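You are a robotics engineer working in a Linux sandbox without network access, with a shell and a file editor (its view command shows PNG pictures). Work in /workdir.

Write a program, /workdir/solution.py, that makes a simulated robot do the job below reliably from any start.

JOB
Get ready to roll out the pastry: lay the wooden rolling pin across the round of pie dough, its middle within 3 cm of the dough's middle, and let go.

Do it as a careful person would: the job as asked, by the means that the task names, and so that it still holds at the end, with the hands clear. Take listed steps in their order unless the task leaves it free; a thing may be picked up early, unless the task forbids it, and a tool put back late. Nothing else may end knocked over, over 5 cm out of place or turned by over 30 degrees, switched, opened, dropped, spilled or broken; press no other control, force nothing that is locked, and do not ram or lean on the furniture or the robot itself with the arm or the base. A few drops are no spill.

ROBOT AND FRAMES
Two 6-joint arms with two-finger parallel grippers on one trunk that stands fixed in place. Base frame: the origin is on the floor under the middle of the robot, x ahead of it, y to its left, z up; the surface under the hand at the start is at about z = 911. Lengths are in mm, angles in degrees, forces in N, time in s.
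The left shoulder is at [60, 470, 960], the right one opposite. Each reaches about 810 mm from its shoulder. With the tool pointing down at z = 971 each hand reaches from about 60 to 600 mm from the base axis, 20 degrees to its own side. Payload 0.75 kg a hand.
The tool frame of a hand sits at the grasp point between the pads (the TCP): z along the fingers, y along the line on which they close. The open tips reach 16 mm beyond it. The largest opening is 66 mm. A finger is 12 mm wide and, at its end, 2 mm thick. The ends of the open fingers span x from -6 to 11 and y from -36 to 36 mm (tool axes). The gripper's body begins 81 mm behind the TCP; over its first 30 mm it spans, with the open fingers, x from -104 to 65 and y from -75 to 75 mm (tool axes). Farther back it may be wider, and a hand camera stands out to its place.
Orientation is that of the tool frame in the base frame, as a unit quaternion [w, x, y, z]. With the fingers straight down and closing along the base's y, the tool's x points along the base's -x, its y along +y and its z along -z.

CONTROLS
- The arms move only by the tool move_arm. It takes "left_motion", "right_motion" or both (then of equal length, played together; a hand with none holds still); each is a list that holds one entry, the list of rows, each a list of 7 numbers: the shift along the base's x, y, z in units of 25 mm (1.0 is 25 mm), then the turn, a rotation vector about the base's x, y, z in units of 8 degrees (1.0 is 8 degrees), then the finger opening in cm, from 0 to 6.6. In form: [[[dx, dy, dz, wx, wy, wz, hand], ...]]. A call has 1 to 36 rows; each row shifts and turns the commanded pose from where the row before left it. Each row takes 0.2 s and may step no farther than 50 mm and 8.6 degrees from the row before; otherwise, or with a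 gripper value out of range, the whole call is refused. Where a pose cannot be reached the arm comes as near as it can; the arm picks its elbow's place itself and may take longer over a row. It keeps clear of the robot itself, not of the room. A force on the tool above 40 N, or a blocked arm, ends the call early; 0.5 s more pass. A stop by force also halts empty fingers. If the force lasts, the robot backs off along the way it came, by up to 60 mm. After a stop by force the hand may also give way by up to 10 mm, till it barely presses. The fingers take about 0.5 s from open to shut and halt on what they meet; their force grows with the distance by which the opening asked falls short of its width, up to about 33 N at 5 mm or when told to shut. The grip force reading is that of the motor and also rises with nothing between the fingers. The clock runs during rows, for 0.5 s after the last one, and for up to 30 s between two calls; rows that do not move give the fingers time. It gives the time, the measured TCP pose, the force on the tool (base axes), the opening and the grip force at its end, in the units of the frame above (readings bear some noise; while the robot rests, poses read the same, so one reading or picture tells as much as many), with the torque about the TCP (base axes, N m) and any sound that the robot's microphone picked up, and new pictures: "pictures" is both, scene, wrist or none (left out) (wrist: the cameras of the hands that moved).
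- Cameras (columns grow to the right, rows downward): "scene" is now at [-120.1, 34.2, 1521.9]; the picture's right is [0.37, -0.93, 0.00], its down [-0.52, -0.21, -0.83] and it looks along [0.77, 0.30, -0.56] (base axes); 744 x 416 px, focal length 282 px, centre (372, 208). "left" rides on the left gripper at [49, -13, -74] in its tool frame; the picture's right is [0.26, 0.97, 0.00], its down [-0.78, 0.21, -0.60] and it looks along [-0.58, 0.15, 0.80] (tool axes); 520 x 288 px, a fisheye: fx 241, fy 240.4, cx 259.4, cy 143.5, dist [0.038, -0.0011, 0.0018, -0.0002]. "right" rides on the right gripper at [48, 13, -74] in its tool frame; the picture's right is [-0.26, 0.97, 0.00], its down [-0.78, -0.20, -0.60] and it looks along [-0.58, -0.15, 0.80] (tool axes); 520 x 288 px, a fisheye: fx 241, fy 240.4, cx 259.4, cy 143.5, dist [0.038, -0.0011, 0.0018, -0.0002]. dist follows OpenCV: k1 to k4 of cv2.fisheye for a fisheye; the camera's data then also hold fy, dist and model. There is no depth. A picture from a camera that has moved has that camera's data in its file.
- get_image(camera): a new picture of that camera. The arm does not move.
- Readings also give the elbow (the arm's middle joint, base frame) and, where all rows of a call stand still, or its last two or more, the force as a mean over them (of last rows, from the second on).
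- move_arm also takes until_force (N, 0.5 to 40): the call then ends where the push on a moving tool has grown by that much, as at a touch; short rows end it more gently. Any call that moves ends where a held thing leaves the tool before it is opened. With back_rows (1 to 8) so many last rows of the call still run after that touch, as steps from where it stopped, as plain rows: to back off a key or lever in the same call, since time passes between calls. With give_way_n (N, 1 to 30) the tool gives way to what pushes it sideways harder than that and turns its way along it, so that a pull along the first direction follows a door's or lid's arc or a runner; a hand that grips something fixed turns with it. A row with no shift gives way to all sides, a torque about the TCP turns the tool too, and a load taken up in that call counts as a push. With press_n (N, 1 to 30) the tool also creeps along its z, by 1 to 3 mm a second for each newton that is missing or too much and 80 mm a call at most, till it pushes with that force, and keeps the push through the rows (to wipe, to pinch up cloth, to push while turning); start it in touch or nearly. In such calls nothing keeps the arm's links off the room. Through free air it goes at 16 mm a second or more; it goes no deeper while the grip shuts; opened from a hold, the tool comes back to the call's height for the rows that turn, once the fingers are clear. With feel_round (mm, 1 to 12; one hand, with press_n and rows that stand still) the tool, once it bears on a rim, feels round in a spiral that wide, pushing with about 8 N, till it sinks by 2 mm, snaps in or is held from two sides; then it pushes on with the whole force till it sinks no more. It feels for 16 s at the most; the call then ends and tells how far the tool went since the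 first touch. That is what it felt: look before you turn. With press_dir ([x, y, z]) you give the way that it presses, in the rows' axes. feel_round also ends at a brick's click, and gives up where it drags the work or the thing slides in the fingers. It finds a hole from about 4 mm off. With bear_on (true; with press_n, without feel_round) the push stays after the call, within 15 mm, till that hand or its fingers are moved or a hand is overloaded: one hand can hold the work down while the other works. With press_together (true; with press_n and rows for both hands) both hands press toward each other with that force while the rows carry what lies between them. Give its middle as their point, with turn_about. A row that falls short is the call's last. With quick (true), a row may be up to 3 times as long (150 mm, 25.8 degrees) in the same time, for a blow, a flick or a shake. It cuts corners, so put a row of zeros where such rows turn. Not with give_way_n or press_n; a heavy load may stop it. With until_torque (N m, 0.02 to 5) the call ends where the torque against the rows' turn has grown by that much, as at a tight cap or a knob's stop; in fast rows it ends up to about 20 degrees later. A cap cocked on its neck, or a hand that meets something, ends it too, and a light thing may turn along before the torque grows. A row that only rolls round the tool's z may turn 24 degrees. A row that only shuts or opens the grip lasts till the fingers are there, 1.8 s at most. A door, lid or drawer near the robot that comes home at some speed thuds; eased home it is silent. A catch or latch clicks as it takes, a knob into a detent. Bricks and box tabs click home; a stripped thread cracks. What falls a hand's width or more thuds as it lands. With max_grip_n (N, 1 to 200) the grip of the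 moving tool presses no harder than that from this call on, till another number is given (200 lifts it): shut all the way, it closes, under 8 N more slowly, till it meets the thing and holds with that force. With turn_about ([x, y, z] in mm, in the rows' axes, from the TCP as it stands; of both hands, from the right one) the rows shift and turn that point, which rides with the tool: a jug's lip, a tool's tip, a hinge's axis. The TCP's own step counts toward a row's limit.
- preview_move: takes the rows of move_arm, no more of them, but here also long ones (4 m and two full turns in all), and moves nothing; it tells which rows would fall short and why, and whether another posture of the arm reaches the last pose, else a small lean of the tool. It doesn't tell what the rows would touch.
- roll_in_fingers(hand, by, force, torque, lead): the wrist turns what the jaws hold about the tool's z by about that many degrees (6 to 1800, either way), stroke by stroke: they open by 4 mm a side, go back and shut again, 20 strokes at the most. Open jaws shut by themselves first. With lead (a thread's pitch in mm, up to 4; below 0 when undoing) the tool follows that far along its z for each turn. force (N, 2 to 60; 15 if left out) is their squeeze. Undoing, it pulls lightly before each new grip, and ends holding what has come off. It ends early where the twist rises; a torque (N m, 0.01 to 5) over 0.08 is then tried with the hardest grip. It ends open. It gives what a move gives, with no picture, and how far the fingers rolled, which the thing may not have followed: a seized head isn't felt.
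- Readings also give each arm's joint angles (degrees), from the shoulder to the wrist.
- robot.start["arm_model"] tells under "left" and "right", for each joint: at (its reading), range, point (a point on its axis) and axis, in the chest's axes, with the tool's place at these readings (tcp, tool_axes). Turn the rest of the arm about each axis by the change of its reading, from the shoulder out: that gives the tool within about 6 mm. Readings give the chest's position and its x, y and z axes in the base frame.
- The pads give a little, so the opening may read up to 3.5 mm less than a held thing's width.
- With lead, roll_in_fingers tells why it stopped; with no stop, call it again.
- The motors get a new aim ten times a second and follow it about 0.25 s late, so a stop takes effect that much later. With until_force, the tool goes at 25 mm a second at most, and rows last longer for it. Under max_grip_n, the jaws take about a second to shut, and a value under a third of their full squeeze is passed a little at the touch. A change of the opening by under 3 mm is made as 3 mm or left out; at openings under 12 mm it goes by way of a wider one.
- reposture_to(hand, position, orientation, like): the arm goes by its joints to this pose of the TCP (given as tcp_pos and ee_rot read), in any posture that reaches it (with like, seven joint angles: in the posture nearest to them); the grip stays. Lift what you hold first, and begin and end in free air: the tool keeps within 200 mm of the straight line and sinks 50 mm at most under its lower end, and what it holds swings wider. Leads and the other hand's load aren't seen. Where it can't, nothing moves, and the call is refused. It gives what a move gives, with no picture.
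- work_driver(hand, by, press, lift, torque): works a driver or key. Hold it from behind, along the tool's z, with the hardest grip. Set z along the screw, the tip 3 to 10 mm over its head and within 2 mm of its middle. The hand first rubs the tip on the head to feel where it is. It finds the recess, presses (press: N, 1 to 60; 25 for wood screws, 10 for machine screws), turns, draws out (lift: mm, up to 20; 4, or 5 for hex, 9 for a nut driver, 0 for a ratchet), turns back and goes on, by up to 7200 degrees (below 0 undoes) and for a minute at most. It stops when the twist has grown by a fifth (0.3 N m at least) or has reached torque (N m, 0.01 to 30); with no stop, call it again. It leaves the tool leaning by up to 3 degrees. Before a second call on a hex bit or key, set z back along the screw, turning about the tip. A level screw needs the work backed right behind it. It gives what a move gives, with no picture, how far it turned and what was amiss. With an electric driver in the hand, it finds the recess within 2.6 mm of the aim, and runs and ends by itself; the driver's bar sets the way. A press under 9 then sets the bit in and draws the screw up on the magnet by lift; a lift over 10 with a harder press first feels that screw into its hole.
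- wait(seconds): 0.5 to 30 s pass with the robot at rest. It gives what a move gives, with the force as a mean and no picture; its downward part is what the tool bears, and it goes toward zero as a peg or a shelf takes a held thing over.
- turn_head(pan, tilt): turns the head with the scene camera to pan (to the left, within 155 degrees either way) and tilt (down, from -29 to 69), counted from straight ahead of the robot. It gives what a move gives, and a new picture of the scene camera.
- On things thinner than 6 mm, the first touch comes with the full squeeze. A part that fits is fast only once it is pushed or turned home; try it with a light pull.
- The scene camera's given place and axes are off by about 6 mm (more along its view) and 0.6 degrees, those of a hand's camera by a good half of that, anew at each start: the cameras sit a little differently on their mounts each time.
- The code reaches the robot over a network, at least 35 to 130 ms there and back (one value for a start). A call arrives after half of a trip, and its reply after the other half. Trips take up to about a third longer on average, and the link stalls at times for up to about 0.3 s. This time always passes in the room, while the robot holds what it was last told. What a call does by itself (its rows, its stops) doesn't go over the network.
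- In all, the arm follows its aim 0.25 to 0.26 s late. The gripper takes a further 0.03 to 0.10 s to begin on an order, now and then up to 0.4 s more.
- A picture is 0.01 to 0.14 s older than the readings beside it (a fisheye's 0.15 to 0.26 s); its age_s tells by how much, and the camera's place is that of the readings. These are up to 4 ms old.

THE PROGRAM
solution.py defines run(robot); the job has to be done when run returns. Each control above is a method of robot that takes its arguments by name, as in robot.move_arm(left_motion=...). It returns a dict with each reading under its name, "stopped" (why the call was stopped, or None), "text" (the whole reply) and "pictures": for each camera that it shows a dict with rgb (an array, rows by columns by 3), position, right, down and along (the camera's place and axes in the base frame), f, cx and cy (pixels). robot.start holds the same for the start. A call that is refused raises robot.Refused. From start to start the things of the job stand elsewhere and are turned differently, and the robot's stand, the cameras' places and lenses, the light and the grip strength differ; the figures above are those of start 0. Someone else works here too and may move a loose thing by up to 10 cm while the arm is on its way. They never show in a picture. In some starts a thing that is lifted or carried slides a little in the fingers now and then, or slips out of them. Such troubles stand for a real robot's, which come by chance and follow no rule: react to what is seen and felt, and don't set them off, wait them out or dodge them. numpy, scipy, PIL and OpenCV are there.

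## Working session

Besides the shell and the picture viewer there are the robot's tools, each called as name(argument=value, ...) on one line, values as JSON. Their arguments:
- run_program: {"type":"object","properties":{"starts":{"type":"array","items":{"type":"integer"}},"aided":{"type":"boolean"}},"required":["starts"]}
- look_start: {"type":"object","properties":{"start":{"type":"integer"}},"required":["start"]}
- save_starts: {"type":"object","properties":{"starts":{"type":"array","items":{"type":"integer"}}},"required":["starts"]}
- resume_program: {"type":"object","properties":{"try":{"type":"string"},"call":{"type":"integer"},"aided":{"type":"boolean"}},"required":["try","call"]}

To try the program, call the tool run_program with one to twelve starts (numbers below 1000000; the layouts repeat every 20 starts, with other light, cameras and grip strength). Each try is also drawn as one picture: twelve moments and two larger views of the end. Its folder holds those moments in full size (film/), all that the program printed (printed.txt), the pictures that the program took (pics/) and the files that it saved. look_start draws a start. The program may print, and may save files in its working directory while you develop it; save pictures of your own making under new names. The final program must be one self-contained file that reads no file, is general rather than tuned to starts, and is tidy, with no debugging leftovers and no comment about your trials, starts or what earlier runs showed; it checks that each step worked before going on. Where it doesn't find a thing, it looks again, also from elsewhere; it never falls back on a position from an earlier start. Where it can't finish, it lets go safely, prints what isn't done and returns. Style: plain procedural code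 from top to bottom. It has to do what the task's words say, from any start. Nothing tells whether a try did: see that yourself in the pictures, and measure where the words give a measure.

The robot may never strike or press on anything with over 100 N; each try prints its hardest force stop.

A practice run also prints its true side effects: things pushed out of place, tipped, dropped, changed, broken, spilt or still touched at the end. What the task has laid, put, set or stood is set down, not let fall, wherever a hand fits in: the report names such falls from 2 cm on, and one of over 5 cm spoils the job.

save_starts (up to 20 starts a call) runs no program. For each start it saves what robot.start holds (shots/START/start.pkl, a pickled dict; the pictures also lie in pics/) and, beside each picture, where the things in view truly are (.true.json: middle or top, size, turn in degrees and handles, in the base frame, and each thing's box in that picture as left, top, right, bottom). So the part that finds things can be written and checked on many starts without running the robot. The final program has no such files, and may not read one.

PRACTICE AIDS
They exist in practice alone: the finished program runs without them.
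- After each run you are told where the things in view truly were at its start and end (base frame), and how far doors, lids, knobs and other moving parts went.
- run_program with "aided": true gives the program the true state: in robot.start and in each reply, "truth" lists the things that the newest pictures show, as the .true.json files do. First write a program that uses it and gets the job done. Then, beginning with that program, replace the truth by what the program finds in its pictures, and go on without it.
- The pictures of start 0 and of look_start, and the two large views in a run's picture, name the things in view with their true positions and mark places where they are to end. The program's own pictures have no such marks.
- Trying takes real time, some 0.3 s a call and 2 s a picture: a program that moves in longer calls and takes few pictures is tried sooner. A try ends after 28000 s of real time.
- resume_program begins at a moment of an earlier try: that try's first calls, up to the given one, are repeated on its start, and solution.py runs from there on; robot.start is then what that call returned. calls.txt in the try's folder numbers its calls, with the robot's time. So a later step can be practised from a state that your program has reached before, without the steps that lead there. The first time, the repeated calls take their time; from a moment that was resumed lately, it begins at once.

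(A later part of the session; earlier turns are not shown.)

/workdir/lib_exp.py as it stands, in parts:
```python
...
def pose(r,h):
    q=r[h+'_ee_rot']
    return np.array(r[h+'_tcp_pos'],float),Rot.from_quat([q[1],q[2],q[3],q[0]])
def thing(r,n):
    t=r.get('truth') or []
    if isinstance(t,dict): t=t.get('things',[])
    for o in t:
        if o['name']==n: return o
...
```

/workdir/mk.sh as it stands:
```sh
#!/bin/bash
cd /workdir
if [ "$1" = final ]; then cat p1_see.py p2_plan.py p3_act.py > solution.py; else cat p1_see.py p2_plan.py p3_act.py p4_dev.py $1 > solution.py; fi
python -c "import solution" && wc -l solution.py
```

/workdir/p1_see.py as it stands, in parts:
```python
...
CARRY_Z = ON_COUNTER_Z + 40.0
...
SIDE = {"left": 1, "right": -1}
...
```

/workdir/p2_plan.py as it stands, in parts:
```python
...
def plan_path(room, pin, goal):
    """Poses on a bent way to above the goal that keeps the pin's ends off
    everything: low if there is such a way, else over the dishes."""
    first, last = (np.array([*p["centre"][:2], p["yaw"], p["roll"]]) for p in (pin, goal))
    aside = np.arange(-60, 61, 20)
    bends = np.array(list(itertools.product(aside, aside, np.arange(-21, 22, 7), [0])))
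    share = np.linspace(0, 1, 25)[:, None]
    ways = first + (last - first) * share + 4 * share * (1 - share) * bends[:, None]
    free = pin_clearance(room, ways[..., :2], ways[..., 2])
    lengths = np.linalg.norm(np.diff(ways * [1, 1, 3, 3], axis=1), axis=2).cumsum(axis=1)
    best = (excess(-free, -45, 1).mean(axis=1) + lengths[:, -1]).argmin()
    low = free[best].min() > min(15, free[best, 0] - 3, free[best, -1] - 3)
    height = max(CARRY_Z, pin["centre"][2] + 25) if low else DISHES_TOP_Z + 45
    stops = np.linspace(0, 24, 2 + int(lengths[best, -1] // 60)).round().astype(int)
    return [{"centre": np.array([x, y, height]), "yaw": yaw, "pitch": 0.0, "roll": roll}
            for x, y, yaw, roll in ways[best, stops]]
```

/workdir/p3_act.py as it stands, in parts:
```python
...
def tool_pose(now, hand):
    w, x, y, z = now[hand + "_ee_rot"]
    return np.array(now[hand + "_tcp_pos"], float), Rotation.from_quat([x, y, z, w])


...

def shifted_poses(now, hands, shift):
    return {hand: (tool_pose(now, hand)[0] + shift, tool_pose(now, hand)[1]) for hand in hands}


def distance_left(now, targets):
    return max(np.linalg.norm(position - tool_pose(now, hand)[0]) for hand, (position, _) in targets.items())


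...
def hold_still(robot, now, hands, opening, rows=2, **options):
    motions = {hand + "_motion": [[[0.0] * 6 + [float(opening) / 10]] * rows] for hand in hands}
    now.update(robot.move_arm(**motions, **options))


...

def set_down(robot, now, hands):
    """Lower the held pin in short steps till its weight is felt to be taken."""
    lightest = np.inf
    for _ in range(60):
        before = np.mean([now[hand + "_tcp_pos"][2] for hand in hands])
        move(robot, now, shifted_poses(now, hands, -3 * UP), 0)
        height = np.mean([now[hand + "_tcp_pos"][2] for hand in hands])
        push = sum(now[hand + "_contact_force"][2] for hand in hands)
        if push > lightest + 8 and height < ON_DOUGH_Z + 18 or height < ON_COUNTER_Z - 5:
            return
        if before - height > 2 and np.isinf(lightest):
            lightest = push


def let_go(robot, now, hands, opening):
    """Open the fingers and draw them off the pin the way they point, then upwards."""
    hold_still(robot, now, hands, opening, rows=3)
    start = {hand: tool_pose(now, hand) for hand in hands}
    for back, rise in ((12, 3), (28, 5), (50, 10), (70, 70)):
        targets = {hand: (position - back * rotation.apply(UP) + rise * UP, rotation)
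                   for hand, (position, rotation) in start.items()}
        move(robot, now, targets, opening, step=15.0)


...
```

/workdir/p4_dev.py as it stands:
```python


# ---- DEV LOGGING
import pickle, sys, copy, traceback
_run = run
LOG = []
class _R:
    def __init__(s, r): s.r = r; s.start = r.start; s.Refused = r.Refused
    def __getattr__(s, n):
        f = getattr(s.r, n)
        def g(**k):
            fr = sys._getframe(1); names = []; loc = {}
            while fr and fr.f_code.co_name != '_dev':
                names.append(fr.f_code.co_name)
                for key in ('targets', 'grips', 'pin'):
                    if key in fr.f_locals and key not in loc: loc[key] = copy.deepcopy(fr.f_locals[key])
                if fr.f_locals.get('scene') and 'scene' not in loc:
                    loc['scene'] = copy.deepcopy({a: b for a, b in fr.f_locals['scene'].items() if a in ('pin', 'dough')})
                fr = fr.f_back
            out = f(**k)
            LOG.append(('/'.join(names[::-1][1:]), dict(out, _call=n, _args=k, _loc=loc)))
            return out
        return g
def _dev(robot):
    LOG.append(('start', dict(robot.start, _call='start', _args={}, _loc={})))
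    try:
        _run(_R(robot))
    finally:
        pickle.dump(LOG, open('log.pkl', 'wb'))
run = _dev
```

```bash
cd /workdir && cat > jl.py <<'E'
import sys,glob,pickle,numpy as np
from lib_exp import *
def jac(AM,r,h):
    m=AM[h];pts=np.array(m['point']+[m['tcp']],float);ax=np.array(m['axis'],float)
    for j,(q,a) in enumerate(zip(r[h+'_joint angles'],m['at'])):
        T=Rot.from_rotvec(ax[j]*(q-a),degrees=True)
        pts[j+1:]=pts[j]+T.apply(pts[j+1:]-pts[j]);ax[j:]=T.apply(ax[j:])
    J=np.hstack([np.cross(ax,pts[-1]-pts[:-1]),ax])
    return np.delete(J,2,0).T
def series(L,h):
    AM=L[0][1]['arm_model'];cp,cR=pose(L[0][1],h);q0=np.delete(L[0][1][h+'_joint angles'],2)
    for i,(t,r) in enumerate(L):
        if h+'_motion' not in r['_args']: continue
        for row in r['_args'][h+'_motion'][0]:
            cp=cp+np.array(row[:3])*25;cR=Rot.from_rotvec(np.array(row[3:6])*8,degrees=True)*cR
        p,R=pose(r,h);J=jac(AM,r,h);q=np.delete(r[h+'_joint angles'],2)
        lag=np.degrees(np.linalg.solve(J,np.r_[cp-p,(cR*R.inv()).as_rotvec()]))
        tau=J.T@np.r_[np.array(r[h+'_contact_force'])/1000,r[h+'_moment']]
        yield i,t,q-q0,lag,tau,r
        q0=q
        if r['stopped']: cp,cR=p,R
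if __name__=='__main__':
    L=pickle.load(open(sorted(glob.glob(f'runs/{sys.argv[1]}/log.pkl'))[-1],'rb'))
    f=lambda a,p:' '.join('%5.*f'%(p,x) for x in a)
    for i,t,dq,lag,tau,r in series(L,sys.argv[2]): print('%2d'%i,t[:5],'dq',f(dq,1),'| lag',f(lag,1),'| tau',f(tau,2))
E
python jl.py 009_start40 left
```

```text
 1 surve dq -49.2 -17.5  13.8   0.4   4.2 -49.2 | lag   0.1  -0.7   0.0  -0.4  -0.5   0.2 | tau  0.14  1.22 -0.35  0.08 -1.49  0.03
 3 take_ dq  20.3  22.5  -1.4   1.1 -21.7 -68.5 | lag   0.7  -0.0   0.1  -0.8  -1.6   0.5 | tau -0.04  1.53  5.36 -0.20  3.29  0.05
 4 take_ dq   0.9   1.9   5.7  -1.5  -8.8   0.1 | lag   0.7  -0.2   1.4  -0.9  -2.1   0.7 | tau -0.29 -2.04 -2.04 -0.02 -0.05  0.05
 5 take_ dq   0.0   0.1   0.2   0.0  -0.2   0.0 | lag   0.7  -0.2   1.2  -0.9  -1.7   0.9 | tau -0.20 -2.26 -1.85 -0.04  0.19 -0.02
 6 take_ dq   1.6   0.0   3.0  -2.5  -1.3  -3.6 | lag   0.7  -0.1   1.1  -1.1  -1.8   0.5 | tau -0.62 -1.99 -1.94 -0.23  0.06  0.05
 7 take_ dq   0.3   1.9   4.3  -0.7  -6.1   0.1 | lag   0.5   0.1   1.0  -0.8  -2.0   0.7 | tau -0.66 -2.52 -2.42 -0.32 -0.01  0.06
 8 take_ dq   0.0   0.0   0.0   0.0   0.0   0.0 | lag   0.5   0.1   1.0  -0.8  -1.9   0.7 | tau -0.41 -1.93 -2.34 -0.19 -0.23  0.07
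 9 take_ dq  -0.8   0.5   2.4   1.7  -3.9  -1.8 | lag   0.4   0.2   0.9  -0.8  -2.0   0.9 | tau  0.44 -2.20 -2.36  0.14 -0.21  0.02
10 take_ dq   0.0   0.0   0.0   0.1  -0.1   0.0 | lag   0.3   0.2   0.8  -0.9  -1.9   1.0 | tau  0.38 -2.57 -2.39  0.05 -0.02  0.00
11 take_ dq  -0.2   0.4   0.0   0.0   0.0   0.1 | lag   0.4  -0.0   0.8  -0.9  -1.8   1.1 | tau  0.20 -0.69  1.31  0.10  1.08 -0.05
12 take_ dq   0.0   0.0   0.0   0.0   0.2   0.1 | lag   0.4  -0.4   0.8  -1.0  -2.0   1.0 | tau  0.58 -0.55  0.36  0.29  0.64 -0.03
13 take_ dq   0.0   0.0   0.0  -0.2  -0.2   0.2 | lag   0.4  -0.4   0.8  -0.8  -1.9   0.9 | tau  0.51 -0.63  0.10  0.22  0.23 -0.01
14 take_ dq   0.0   0.0   0.0   0.1   0.1   0.0 | lag   0.3  -0.3   0.7  -0.8  -1.7   0.9 | tau  0.44 -0.11  1.17  0.12  0.79  0.02
15 carry dq  -0.1  -1.1  -4.2   0.2   6.9   0.0 | lag   0.4  -2.2   0.3  -1.0  -1.5   0.3 | tau  0.56  3.72  2.49  0.35 -0.87  0.11
16 carry dq   0.0  -1.5  -0.5  -0.2   0.3   0.0 | lag   0.5  -2.4   0.1  -0.9  -1.3  -0.3 | tau -0.13  4.31  3.37  0.29 -0.15  0.32
17 carry dq   0.0  -0.1  -0.1   0.1   0.1  -0.2 | lag   0.5  -2.5   0.1  -0.8  -1.4  -0.7 | tau -0.04  4.35  3.22  0.23 -0.18  0.29
18 carry dq   0.0  -0.2  -0.3   0.3   0.4  -0.5 | lag   0.6  -2.5   0.4  -1.0  -1.8  -0.6 | tau -0.24  4.12  3.50  0.21  0.10  0.35
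19 carry dq  -0.8   3.2  -5.8  -2.4  -6.2  -4.7 | lag   0.1  -0.3   0.3  -1.1  -2.5  -0.0 | tau  0.21  2.68  6.14  0.60  3.53  0.27
20 carry dq  -0.1   1.9  -0.6  -0.4  -0.5  -0.2 | lag   0.0  -0.1   0.3  -1.1  -2.0   1.2 | tau  0.39  1.66  5.37  0.37  2.86 -0.07
21 carry dq  -1.0   5.9  -6.8  -1.1  -5.8  -3.3 | lag  -0.4  -0.3   0.3  -1.1  -2.1   1.2 | tau  1.18  2.29  6.09  0.65  3.60 -0.15
22 carry dq  -1.7   6.1  -7.3   0.3  -6.4  -4.9 | lag  -0.5  -0.4   0.0  -1.2  -2.3   1.3 | tau  1.74  2.91  6.97  0.47  4.32 -0.19
23 carry dq  -1.3   6.8  -8.7   1.4  -6.1  -5.6 | lag  -0.9  -0.5  -0.2  -0.7  -2.2   1.1 | tau  2.71  3.55  7.47  0.50  4.69 -0.28
25 carry dq  -0.2   0.2  -4.4   0.3   4.4  -0.9 | lag  -0.8  -1.6   0.1  -0.6  -1.8   1.7 | tau  2.55  5.16  7.46  0.48  3.98 -0.38
26 carry dq   0.0   0.0   0.0   0.0   0.6   0.2 | lag  -0.7  -2.8   0.7  -0.7  -2.2   2.3 | tau  1.97  5.76  5.04  0.26  1.71 -0.46
27 carry dq   0.0   0.0  -0.1   0.1   0.2   0.2 | lag  -0.7  -3.9   1.4  -0.8  -2.8   2.7 | tau  2.23  5.68  1.87  0.26 -0.61 -0.47
28 carry dq   0.0  -0.9   0.0  -0.1  -0.2   0.1 | lag  -0.6  -4.1   1.8  -0.9  -3.2   2.9 | tau  2.35  4.04 -0.62  0.18 -1.74 -0.53
29 carry dq   0.9  -1.9   2.6  -0.7  -1.0   1.8 | lag  -0.3  -4.0   2.3  -1.2  -3.3   2.9 | tau  1.61  1.26 -5.20  0.01 -4.14 -0.47
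31 set_d dq   0.1  -0.2   0.8  -0.2  -0.7   0.3 | lag  -0.4  -3.7   1.8  -1.1  -3.0   2.7 | tau  1.50  1.07 -5.53 -0.07 -4.37 -0.44
32 set_d dq   0.0   0.0   0.4   0.0  -0.5   0.1 | lag  -0.5  -3.6   1.8  -1.0  -3.1   2.6 | tau  2.48  1.15 -4.70  0.27 -3.67 -0.43
33 set_d dq   0.0   0.0   0.6  -0.1  -0.5   0.0 | lag  -0.5  -3.5   1.7  -1.0  -3.1   2.6 | tau  2.65  1.24 -4.87  0.21 -3.82 -0.48
34 set_d dq   0.1   0.0   0.7   0.0  -0.8   0.1 | lag  -0.5  -3.5   1.6  -1.2  -2.9   2.8 | tau  2.15  1.08 -4.89  0.12 -3.77 -0.45
35 set_d dq   0.0   0.0   0.4   0.0  -0.4   0.0 | lag  -0.5  -3.5   1.7  -1.2  -3.1   2.8 | tau  2.73  1.16 -4.53  0.23 -3.45 -0.46
36 set_d dq   0.0   0.0   0.5   0.0  -0.6   0.0 | lag  -0.5  -3.3   1.5  -1.1  -2.8   2.7 | tau  2.45  0.96 -4.63  0.19 -3.44 -0.44
37 set_d dq   0.0   0.0   0.5  -0.1  -0.7   0.2 | lag  -0.5  -3.2   1.5  -1.1  -2.8   2.6 | tau  2.76  0.83 -4.82  0.32 -3.57 -0.46
38 set_d dq   0.0   0.0   0.4   0.0  -0.5   0.1 | lag  -0.5  -3.1   1.6  -1.2  -3.0   2.7 | tau  2.07  1.03 -4.25  0.06 -3.18 -0.44
39 set_d dq   0.0  -0.1   0.4  -0.1  -0.5   0.0 | lag  -0.5  -3.0   1.5  -1.3  -2.9   2.7 | tau  2.58  0.74 -4.51  0.30 -3.29 -0.40
40 set_d dq   0.0   0.0   0.2  -0.1  -0.4   0.1 | lag  -0.5  -2.9   1.6  -1.2  -3.0   2.7 | tau  2.27  0.81 -3.67  0.15 -2.62 -0.39
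41 set_d dq   0.0   0.0   0.4   0.0  -0.5   0.1 | lag  -0.5  -2.7   1.7  -1.1  -2.9   2.6 | tau  2.28  0.00 -4.07  0.03 -2.65 -0.49
42 set_d dq   0.0   0.0   0.5   0.0  -0.6   0.1 | lag  -0.6  -2.6   1.6  -1.2  -2.9   2.6 | tau  2.73  0.25 -4.14  0.24 -2.81 -0.47
43 set_d dq   0.0   0.0   0.5   0.0  -0.7   0.0 | lag  -0.5  -2.5   1.5  -1.3  -2.8   2.7 | tau  2.58 -0.23 -4.03  0.19 -2.49 -0.46
44 set_d dq   0.0   0.0   0.4   0.0  -0.4   0.1 | lag  -0.5  -2.4   1.5  -1.3  -2.8   2.6 | tau  2.76 -0.17 -3.54  0.23 -2.14 -0.41
45 set_d dq   0.0   0.0   0.4  -0.1  -0.4   0.0 | lag  -0.6  -2.2   1.4  -1.3  -2.8   2.7 | tau  2.39  0.02 -3.42  0.15 -2.11 -0.43
46 set_d dq   0.0   0.0   0.2   0.0  -0.4   0.0 | lag  -0.5  -2.0   1.5  -1.4  -2.9   2.8 | tau  2.69  0.18 -2.84  0.21 -1.67 -0.47
47 set_d dq   0.0   0.0   0.5   0.0  -0.7   0.1 | lag  -0.6  -2.0   1.5  -1.3  -2.9   2.7 | tau  2.32 -0.11 -2.82  0.24 -1.59 -0.40
48 set_d dq   0.0   0.0   0.5  -0.1  -0.5   0.0 | lag  -0.6  -1.8   1.3  -1.4  -2.7   2.7 | tau  2.50 -0.81 -3.18  0.19 -1.71 -0.39
49 set_d dq   0.0   0.0   0.6   0.0  -0.7   0.1 | lag  -0.5  -1.6   1.2  -1.5  -2.6   2.9 | tau  2.51 -0.89 -3.68  0.15 -2.05 -0.45
50 set_d dq   0.0   0.0   0.3  -0.1  -0.4   0.2 | lag  -0.5  -1.5   1.2  -1.5  -2.6   2.8 | tau  1.96 -0.56 -3.13  0.17 -1.76 -0.37
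51 set_d dq   0.1   0.0   0.3  -0.1  -0.5   0.0 | lag  -0.5  -1.3   1.1  -1.5  -2.6   2.8 | tau  1.75 -1.39 -3.34 -0.03 -1.61 -0.40
52 set_d dq   0.0   0.0   0.5   0.0  -0.6   0.2 | lag  -0.6  -1.1   1.0  -1.3  -2.6   2.6 | tau  2.14 -1.83 -3.44  0.12 -1.56 -0.32
53 set_d dq   0.0   0.0   0.1  -0.1  -0.3   0.0 | lag  -0.6  -1.0   1.2  -1.4  -2.8   2.8 | tau  2.46 -1.76 -2.47  0.14 -0.86 -0.39
54 let_g dq  -0.6   0.0   0.2  -0.2  -0.6   1.4 | lag   0.1  -0.9   0.9  -1.2  -2.0   1.5 | tau  0.84 -1.85 -3.93  0.04 -1.88 -0.05
55 let_g dq  -0.1  -0.4   0.4   0.0   1.0   0.0 | lag   0.1  -2.6   1.3  -1.1  -1.7   1.3 | tau  0.45  0.29 -5.35 -0.12 -3.96 -0.05
56 let_g dq   0.0  -3.9   0.8   0.3   2.1  -0.1 | lag   0.3  -2.6   1.3  -1.1  -1.9   0.9 | tau  0.53  0.85 -4.65 -0.02 -3.68 -0.04
57 let_g dq   0.3  -3.5   0.7   0.1   2.4  -0.4 | lag   0.4  -2.5   1.2  -1.1  -1.7   1.0 | tau -0.17  0.31 -5.02 -0.18 -3.79 -0.01
58 let_g dq   0.1  -2.9  -9.6   0.6  13.4  -1.0 | lag   0.5  -2.5   0.6  -0.9  -1.7   0.7 | tau  0.34  4.52  3.23  0.17  0.55  0.02
59 surve dq -14.6 -32.6  12.5   0.6  53.9  90.8 | lag   0.3  -1.2   1.1  -0.5  -0.1   0.7 | tau  0.27 -0.37 -4.17 -0.07 -2.65  0.02
```

```bash
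cd /workdir && cat > x_press.py <<'E'

def _run(robot):
    now = dict(robot.start)
    hands = [h for h in SIDE if 20 < now[h + '_opening'] < 45]
    for i in range(4):
        hold_still(robot, now, hands, 0, rows=8, press_n=1, press_dir=[0, 0, -1], pictures='scene')
        print([l for l in now['text'].split('\n') if not any(k in l for k in ('_ee_rot', 'elbow', 'chest', 'joint', 'moment', 'gripper', 'head', 'contact', 'opening'))])
    hold_still(robot, now, hands, 52, rows=3, pictures='scene')
E
./mk.sh x_press.py
```

```text
718 solution.py
```

resume_program(try="009_start40", call=29, aided=true)

```text
start 40: the program ran to its end; ended at 47 s after 5 calls; force stops 0; side effects: none; picture: runs/010_start40/film.png
truly, at the start (base frame, mm): rolling pin middle [406.0, 145.0, 931.0], turned -90.0 degrees; pie dough middle [577.0, 127.0, 918.0]; front left hob knob middle [388.0, -428.0, 924.0], turned to 0.0 degrees (shut 0.0, open 180.0); back left hob knob middle [388.0, -518.0, 924.0], turned to 0.0 degrees (shut 0.0, open 180.0); back right hob knob middle [388.0, -608.0, 924.0], turned to 0.0 degrees (shut 0.0, open 180.0); front right hob knob middle [388.0, -698.0, 924.0], turned to 0.0 degrees (shut 0.0, open 180.0); oven mode dial middle [224.0, -362.0, 817.0], turned to 0.0 degrees (shut 0.0, open 270.0); hob grate middle [624.0, -384.0, 931.0], turned -90.0 degrees; oven temperature dial middle [224.0, -702.0, 817.0], turned to 0.0 degrees (shut 0.0, open 260.0); baking unit top drawer middle [481.0, 240.0, 744.0], slid to 0.0 (shut 0.0, open 420.0)
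truly, at the end (base frame, mm): rolling pin middle [582.0, 124.0, 945.0], turned -105.0 degrees; pie dough middle [577.0, 127.0, 918.0]; cherry pie middle [579.0, 570.0, 939.0], turned -90.0 degrees; white pie dish middle [579.0, 570.0, 932.0], turned -90.0 degrees; baking unit top drawer middle [481.0, 240.0, 744.0], slid to 0.0 (shut 0.0, open 420.0); flour bowl middle [824.0, 530.0, 944.0], turned -90.0 degrees; pastry ruler middle [933.0, 360.0, 911.0], turned 165.0 degrees; hob grate middle [624.0, -384.0, 931.0], turned -90.0 degrees; front left hob knob middle [388.0, -428.0, 924.0], turned to 0.0 degrees (shut 0.0, open 180.0); egg wash ramekin middle [784.0, 675.0, 933.0], turned -90.0 degrees; plastic dough scraper middle [993.0, 519.0, 912.0], turned 10.0 degrees; oven mode dial middle [224.0, -362.0, 817.0], turned to 0.0 degrees (shut 0.0, open 270.0)
truly, parts that move: front left hob knob turns from 0 (shut) to 180 (open) degrees: 0 at the start, 0 to 0 on the way, 0 at the end; back left hob knob turns from 0 (shut) to 180 (open) degrees: 0 at the start, 0 to 0 on the way, 0 at the end; back right hob knob turns from 0 (shut) to 180 (open) degrees: 0 at the start, 0 to 0 on the way, 0 at the end; front right hob knob turns from 0 (shut) to 180 (open) degrees: 0 at the start, 0 to 0 on the way, 0 at the end; oven mode dial turns from 0 (shut) to 270 (open) degrees: 0 at the start, 0 to 0 on the way, 0 at the end; oven temperature dial turns from 0 (shut) to 260 (open) degrees: 0 at the start, 0 to 0 on the way, 0 at the end; baking unit top drawer slides from 0 (shut) to 420 (open) mm: 0 at the start, 0 to 0 on the way, 0 at the end; baking unit middle drawer slides from 0 (shut) to 420 (open) mm: 0 at the start, 0 to 0 on the way, 0 at the end
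['time_s: 38.4', 'left_tcp_pos: [622.5, 302.0, 992.1]', 'left_mean force: [24.42, -10.17, 0.76]', 'right_tcp_pos: [519.7, -63.2, 984.2]', 'right_mean force: [19.55, 18.56, 0.85]']
['time_s: 40.7', 'left_tcp_pos: [622.0, 301.7, 984.9]', 'left_mean force: [22.33, -9.9, 0.81]', 'right_tcp_pos: [518.7, -63.2, 977.3]', 'right_mean force: [16.87, 16.95, 0.75]']
['time_s: 42.9', 'left_tcp_pos: [621.4, 301.4, 977.6]', 'left_mean force: [20.49, -9.83, 0.25]', 'right_tcp_pos: [517.8, -63.1, 970.2]', 'right_mean force: [15.28, 15.51, 0.99]']
['time_s: 45.3', 'left_tcp_pos: [620.8, 301.4, 970.9]', 'left_mean force: [18.62, -9.03, 0.51]', 'right_tcp_pos: [516.6, -62.6, 964.3]', 'right_mean force: [11.89, 12.45, 1.78]']
```

resume_program(try="009_start42", call=24, aided=true)

```text
start 42: the program ran to its end; ended at 45 s after 5 calls; force stops 0; side effects: none; picture: runs/011_start42/film.png
truly, at the start (base frame, mm): rolling pin middle [419.0, 81.0, 931.0], turned -90.0 degrees; pie dough middle [580.0, 181.0, 918.0]; back left hob knob middle [438.0, -518.0, 924.0], turned to 0.0 degrees (shut 0.0, open 180.0); front left hob knob middle [438.0, -428.0, 924.0], turned to 0.0 degrees (shut 0.0, open 180.0); back right hob knob middle [438.0, -608.0, 924.0], turned to 0.0 degrees (shut 0.0, open 180.0); cherry pie middle [485.0, 509.0, 939.0], turned -90.0 degrees; front right hob knob middle [438.0, -698.0, 924.0], turned to 0.0 degrees (shut 0.0, open 180.0); white pie dish middle [485.0, 509.0, 932.0], turned -90.0 degrees; oven mode dial middle [274.0, -362.0, 817.0], turned to 0.0 degrees (shut 0.0, open 270.0); baking unit top drawer middle [531.0, 240.0, 744.0], slid to 0.0 (shut 0.0, open 420.0); oven temperature dial middle [274.0, -702.0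, 817.0], turned to 0.0 degrees (shut 0.0, open 260.0); hob grate middle [674.0, -384.0, 931.0], turned -90.0 degrees
truly, at the end (base frame, mm): rolling pin middle [578.0, 189.0, 945.0], turned -42.0 degrees; pie dough middle [580.0, 181.0, 918.0]; baking unit top drawer middle [531.0, 240.0, 744.0], slid to 0.0 (shut 0.0, open 420.0); back left hob knob middle [438.0, -518.0, 924.0], turned to 0.0 degrees (shut 0.0, open 180.0); front left hob knob middle [438.0, -428.0, 924.0], turned to 0.0 degrees (shut 0.0, open 180.0); pastry ruler middle [839.0, 298.0, 911.0], turned 165.0 degrees; back right hob knob middle [438.0, -608.0, 924.0], turned to 0.0 degrees (shut 0.0, open 180.0); flour bowl middle [730.0, 469.0, 944.0], turned -90.0 degrees; cherry pie middle [485.0, 509.0, 939.0], turned -90.0 degrees; white pie dish middle [485.0, 509.0, 932.0], turned -90.0 degrees; front right hob knob middle [438.0, -698.0, 924.0], turned to 0.0 degrees (shut 0.0, open 180.0); oven mode dial middle [274.0, -362.0, 817.0], turned to 0.0 degrees (shut 0.0, open 270.0); oven temperature dial middle [274.0, -702.0, 817.0], turned to 0.0 degrees (shut 0.0, open 260.0); plastic dough scraper middle [899.0, 458.0, 912.0], turned 10.0 degrees; hob grate middle [674.0, -384.0, 931.0], turned -90.0 degrees; egg wash ramekin middle [690.0, 614.0, 933.0], turned -90.0 degrees
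truly, parts that move: back left hob knob turns from 0 (shut) to 180 (open) degrees: 0 at the start, 0 to 0 on the way, 0 at the end; front left hob knob turns from 0 (shut) to 180 (open) degrees: 0 at the start, 0 to 0 on the way, 0 at the end; back right hob knob turns from 0 (shut) to 180 (open) degrees: 0 at the start, 0 to 0 on the way, 0 at the end; front right hob knob turns from 0 (shut) to 180 (open) degrees: 0 at the start, 0 to 0 on the way, 0 at the end; oven mode dial turns from 0 (shut) to 270 (open) degrees: 0 at the start, 0 to 0 on the way, 0 at the end; baking unit top drawer slides from 0 (shut) to 420 (open) mm: 0 at the start, 0 to 0 on the way, 0 at the end; oven temperature dial turns from 0 (shut) to 260 (open) degrees: 0 at the start, 0 to 0 on the way, 0 at the end
['time_s: 36.8', 'left_tcp_pos: [579.5, 184.6, 973.5]', 'left_mean force: [-8.82, 4.2, -2.4]', 'right_tcp_pos: [300.5, -470.5, 1157.8]', 'right_mean force: [4.85, 0.41, 6.84]']
['time_s: 39.0', 'left_tcp_pos: [579.1, 185.1, 962.5]', 'left_mean force: [3.99, -2.65, 3.05]', 'right_tcp_pos: [300.5, -470.5, 1157.8]', 'right_mean force: [4.89, 0.27, 6.88]']
['time_s: 41.2', 'left_tcp_pos: [579.5, 185.0, 955.5]', 'left_mean force: [3.53, -2.17, 2.97]', 'right_tcp_pos: [300.5, -470.5, 1157.8]', 'right_mean force: [4.81, 0.13, 6.96]']
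['time_s: 43.5', 'left_tcp_pos: [580.0, 185.0, 951.8]', 'left_mean force: [5.19, -2.97, 3.45]', 'right_tcp_pos: [300.5, -470.5, 1157.8]', 'right_mean force: [4.87, 0.16, 6.68]']
```

```bash
cd /workdir && cat > x_press.py <<'E'

def _run(robot):
    now = dict(robot.start)
    hands = [h for h in SIDE if 20 < now[h + '_opening'] < 45]
    for i in range(7):
        hold_still(robot, now, hands, 0, rows=12, press_n=2, press_dir=[0, 0, -1], pictures='scene')
    hold_still(robot, now, hands, 52, rows=3, pictures='scene')
E
./mk.sh x_press.py
```

```text
717 solution.py
```

resume_program(try="009_start40", call=29, aided=true)

```text
start 40: the program ran to its end; ended at 59 s after 8 calls; force stops 0; side effects: none; picture: runs/012_start40/film.png
truly, at the start (base frame, mm): rolling pin middle [406.0, 145.0, 931.0], turned -90.0 degrees; pie dough middle [577.0, 127.0, 918.0]; front left hob knob middle [388.0, -428.0, 924.0], turned to 0.0 degrees (shut 0.0, open 180.0); back left hob knob middle [388.0, -518.0, 924.0], turned to 0.0 degrees (shut 0.0, open 180.0); back right hob knob middle [388.0, -608.0, 924.0], turned to 0.0 degrees (shut 0.0, open 180.0); front right hob knob middle [388.0, -698.0, 924.0], turned to 0.0 degrees (shut 0.0, open 180.0); oven mode dial middle [224.0, -362.0, 817.0], turned to 0.0 degrees (shut 0.0, open 270.0); hob grate middle [624.0, -384.0, 931.0], turned -90.0 degrees; oven temperature dial middle [224.0, -702.0, 817.0], turned to 0.0 degrees (shut 0.0, open 260.0); baking unit top drawer middle [481.0, 240.0, 744.0], slid to 0.0 (shut 0.0, open 420.0)
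truly, at the end (base frame, mm): rolling pin middle [569.0, 122.0, 944.0], turned -105.0 degrees; pie dough middle [577.0, 127.0, 918.0]; baking unit top drawer middle [481.0, 240.0, 744.0], slid to 0.0 (shut 0.0, open 420.0); cherry pie middle [579.0, 570.0, 939.0], turned -90.0 degrees; white pie dish middle [579.0, 570.0, 932.0], turned -90.0 degrees; flour bowl middle [824.0, 530.0, 944.0], turned -90.0 degrees; pastry ruler middle [933.0, 360.0, 911.0], turned 165.0 degrees; hob grate middle [624.0, -384.0, 931.0], turned -90.0 degrees; front left hob knob middle [388.0, -428.0, 924.0], turned to 0.0 degrees (shut 0.0, open 180.0); egg wash ramekin middle [784.0, 675.0, 933.0], turned -90.0 degrees; plastic dough scraper middle [993.0, 519.0, 912.0], turned 10.0 degrees; oven mode dial middle [224.0, -362.0, 817.0], turned to 0.0 degrees (shut 0.0, open 270.0)
truly, parts that move: front left hob knob turns from 0 (shut) to 180 (open) degrees: 0 at the start, 0 to 0 on the way, 0 at the end; back left hob knob turns from 0 (shut) to 180 (open) degrees: 0 at the start, 0 to 0 on the way, 0 at the end; back right hob knob turns from 0 (shut) to 180 (open) degrees: 0 at the start, 0 to 0 on the way, 0 at the end; front right hob knob turns from 0 (shut) to 180 (open) degrees: 0 at the start, 0 to 0 on the way, 0 at the end; oven mode dial turns from 0 (shut) to 270 (open) degrees: 0 at the start, 0 to 0 on the way, 0 at the end; oven temperature dial turns from 0 (shut) to 260 (open) degrees: 0 at the start, 0 to 0 on the way, 0 at the end; baking unit top drawer slides from 0 (shut) to 420 (open) mm: 0 at the start, 0 to 0 on the way, 0 at the end
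```

resume_program(try="009_start42", call=24, aided=true)

```text
start 42: the program ran to its end; ended at 57 s after 8 calls; force stops 0; side effects: none; picture: runs/013_start42/film.png
truly, at the start (base frame, mm): rolling pin middle [419.0, 81.0, 931.0], turned -90.0 degrees; pie dough middle [580.0, 181.0, 918.0]; back left hob knob middle [438.0, -518.0, 924.0], turned to 0.0 degrees (shut 0.0, open 180.0); front left hob knob middle [438.0, -428.0, 924.0], turned to 0.0 degrees (shut 0.0, open 180.0); back right hob knob middle [438.0, -608.0, 924.0], turned to 0.0 degrees (shut 0.0, open 180.0); cherry pie middle [485.0, 509.0, 939.0], turned -90.0 degrees; front right hob knob middle [438.0, -698.0, 924.0], turned to 0.0 degrees (shut 0.0, open 180.0); white pie dish middle [485.0, 509.0, 932.0], turned -90.0 degrees; oven mode dial middle [274.0, -362.0, 817.0], turned to 0.0 degrees (shut 0.0, open 270.0); baking unit top drawer middle [531.0, 240.0, 744.0], slid to 0.0 (shut 0.0, open 420.0); oven temperature dial middle [274.0, -702.0, 817.0], turned to 0.0 degrees (shut 0.0, open 260.0); hob grate middle [674.0, -384.0, 931.0], turned -90.0 degrees
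truly, at the end (base frame, mm): rolling pin middle [579.0, 189.0, 945.0], turned -42.0 degrees; pie dough middle [580.0, 181.0, 918.0]; baking unit top drawer middle [531.0, 240.0, 744.0], slid to 0.0 (shut 0.0, open 420.0); back left hob knob middle [438.0, -518.0, 924.0], turned to 0.0 degrees (shut 0.0, open 180.0); front left hob knob middle [438.0, -428.0, 924.0], turned to 0.0 degrees (shut 0.0, open 180.0); pastry ruler middle [839.0, 298.0, 911.0], turned 165.0 degrees; back right hob knob middle [438.0, -608.0, 924.0], turned to 0.0 degrees (shut 0.0, open 180.0); flour bowl middle [730.0, 469.0, 944.0], turned -90.0 degrees; cherry pie middle [485.0, 509.0, 939.0], turned -90.0 degrees; white pie dish middle [485.0, 509.0, 932.0], turned -90.0 degrees; front right hob knob middle [438.0, -698.0, 924.0], turned to 0.0 degrees (shut 0.0, open 180.0); oven mode dial middle [274.0, -362.0, 817.0], turned to 0.0 degrees (shut 0.0, open 270.0); oven temperature dial middle [274.0, -702.0, 817.0], turned to 0.0 degrees (shut 0.0, open 260.0); plastic dough scraper middle [899.0, 458.0, 912.0], turned 10.0 degrees; hob grate middle [674.0, -384.0, 931.0], turned -90.0 degrees; egg wash ramekin middle [690.0, 614.0, 933.0], turned -90.0 degrees
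truly, parts that move: back left hob knob turns from 0 (shut) to 180 (open) degrees: 0 at the start, 0 to 0 on the way, 0 at the end; front left hob knob turns from 0 (shut) to 180 (open) degrees: 0 at the start, 0 to 0 on the way, 0 at the end; back right hob knob turns from 0 (shut) to 180 (open) degrees: 0 at the start, 0 to 0 on the way, 0 at the end; front right hob knob turns from 0 (shut) to 180 (open) degrees: 0 at the start, 0 to 0 on the way, 0 at the end; oven mode dial turns from 0 (shut) to 270 (open) degrees: 0 at the start, 0 to 0 on the way, 0 at the end; baking unit top drawer slides from 0 (shut) to 420 (open) mm: 0 at the start, 0 to 0 on the way, 0 at the end; oven temperature dial turns from 0 (shut) to 260 (open) degrees: 0 at the start, 0 to 0 on the way, 0 at the end
```

```bash
cd /workdir && python tr.py 012_start40; python tr.py 013_start42; python -c "
import pickle
L=pickle.load(open('runs/013_start42/log.pkl','rb'))
print([k for k in L[4][1] if k not in L[0][1]]); print(L[4][1]['text'][:200])"
```

```text
0 36.2 start
1 39.2 hold_still |l [621 301 977] F[19 -9 0] o33 |r [517 -63 969] F[14 15 1] o34 PIN[570 122 977] y75 t31 D[577 127]
2 42.3 hold_still |l [620 301 960] F[10 -7 2] o33 |r [516 -63 954] F[4 6 4] o34 PIN[569 122 960] y75 t33 D[577 127]
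3 45.3 hold_still |l [620 301 946] F[3 -5 4] o33 |r [515 -63 948] F[2 3 4] o34 PIN[569 122 950] y75 t34 D[577 127]
4 48.3 hold_still |l [620 301 940] F[3 -4 6] o33 |r [516 -62 944] F[2 2 4] o34 PIN[570 122 946] y75 t34 D[577 127]
5 51.4 hold_still |l [621 301 940] F[4 -4 6] o33 |r [516 -62 943] F[5 5 5] o34 PIN[570 122 945] y75 t34 D[577 127]
6 54.4 hold_still |l [621 301 940] F[3 -5 6] o33 |r [516 -62 943] F[4 5 5] o34 PIN[570 122 945] y75 t34 D[577 127]
7 57.5 hold_still |l [621 301 940] F[4 -4 6] o33 |r [515 -62 942] F[4 7 5] o34 PIN[570 122 945] y75 t34 D[577 127]
8 58.9 hold_still |l [623 307 939] F[6 -2 6] o53 |r [517 -63 943] F[2 2 5] o52 PIN[569 122 944] y75 t35 D[577 127]
0 34.6 start
1 37.6 hold_still |l [579 185 952] F[6 -4 4] o40 PIN[578 189 947] y138 t6 D[580 181]
2 40.6 hold_still |l [581 184 950] F[5 -3 7] o40 PIN[580 188 945] y138 t6 D[580 181]
3 43.6 hold_still |l [581 184 949] F[1 -1 3] o40 PIN[580 188 944] y138 t6 D[580 181]
4 46.7 hold_still |l [581 184 949] F[5 -3 5] o40 PIN[580 188 944] y138 t6 D[580 181]
5 49.7 hold_still |l [581 184 949] F[1 -1 4] o40 PIN[580 188 944] y138 t6 D[580 181]
6 52.7 hold_still |l [581 184 949] F[4 -2 6] o40 PIN[580 188 944] y138 t6 D[580 181]
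7 55.8 hold_still |l [581 184 949] F[4 -3 5] o40 PIN[580 188 944] y138 t6 D[580 181]
8 57.4 hold_still |l [581 184 950] F[8 -4 3] o52 PIN[579 189 945] y138 t7 D[580 181]
['left_mean force', 'right_mean force']
time_s: 46.7
left_tcp_pos: [580.6, 184.4, 949.4]
left_ee_rot: [0.243, 0.348, 0.904, -0.043]
left_contact_force: [5.2, -3.2, 5.2]
left_mean force: [2.71, -1.82, 4.6]
left_moment: [0.16, 0.14, 0.0]
left
```

```bash
cd /workdir && python - <<'E'
s=open('p2_plan.py').read()
s=s.replace('max(CARRY_Z, pin["centre"][2] + 25) if low','CARRY_Z if low')
open('p2_plan.py','w').write(s)
s=open('p3_act.py').read()
a=s.index('def set_down');b=s.index('def let_go')
s=s[:a]+'''def set_down(robot, now, hands):
    """Lower the held pin with a light push till it sinks no more."""
    for count in range(12):
        before = {hand: tool_pose(now, hand) for hand in hands}
        hold_still(robot, now, hands, 0, rows=15, press_n=2, press_dir=[0, 0, -1])
        if count > 0 and distance_left(now, before) < 2.5:
            return


'''+s[b:]
a=s.index('def shifted_poses');b=s.index('def distance_left')
s=s[:a]+s[b:]
s=s.replace('((12, 3), (28, 5), (50, 10), (70, 70))','((0, 14), (14, 3), (30, 5), (50, 10), (70, 70))')
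open('p3_act.py','w').write(s)
s=open('p4_dev.py').read()
s=s.replace("            out = f(**k)\n","            if n == 'move_arm' and 'let_go' in names and 'hold_still' in names: k['pictures'] = 'scene'\n            out = f(**k)\n")
open('p4_dev.py','w').write(s)
E
./mk.sh
cat > sm.py <<'E'
import sys,glob,pickle,numpy as np
from lib_exp import pose,thing,reach
f=lambda a,p=0:'['+' '.join('%.*f'%(p,x) for x in a)+']'
for fn in sorted(glob.glob(f'runs/{sys.argv[1]}/log.pkl'),key=lambda f:(f[:8],int(f.split('start')[1].split('/')[0]))):
    L=pickle.load(open(fn,'rb'));s=fn.split('/')[1];last=None;lg=None
    for i,(t,r) in enumerate(L):
        g=r['_loc'].get('grips')
        if g:
            d=' '.join(f"{x['hand'][0]}{abs(x['along']):.0f}/{x['lean']}" for x in g)
            if d!=lg: s+=' <'+d+'>';lg=d
        if r.get('stopped'): s+=f" #{i}STOP:{r['stopped'][:40]}"
        a=thing(r,'rolling pin');b=thing(r,'pie dough')
        if a and b and r.get('pictures'):
            v=np.r_[a['centre'],b['centre'][:2]]
            if last is None or np.abs(v-last).max()>1.5:
                s+=f" {i}{t[0]}:{f(v[:2]-v[3:])}z{v[2]:.0f}"
                if last is not None and np.abs(v-last)[3:].max()>3: s+='D'+f((v-last)[3:])
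                last=v
    print(s,'yaw',a and a['yaw']%180)
E
```

```text
702 solution.py
```

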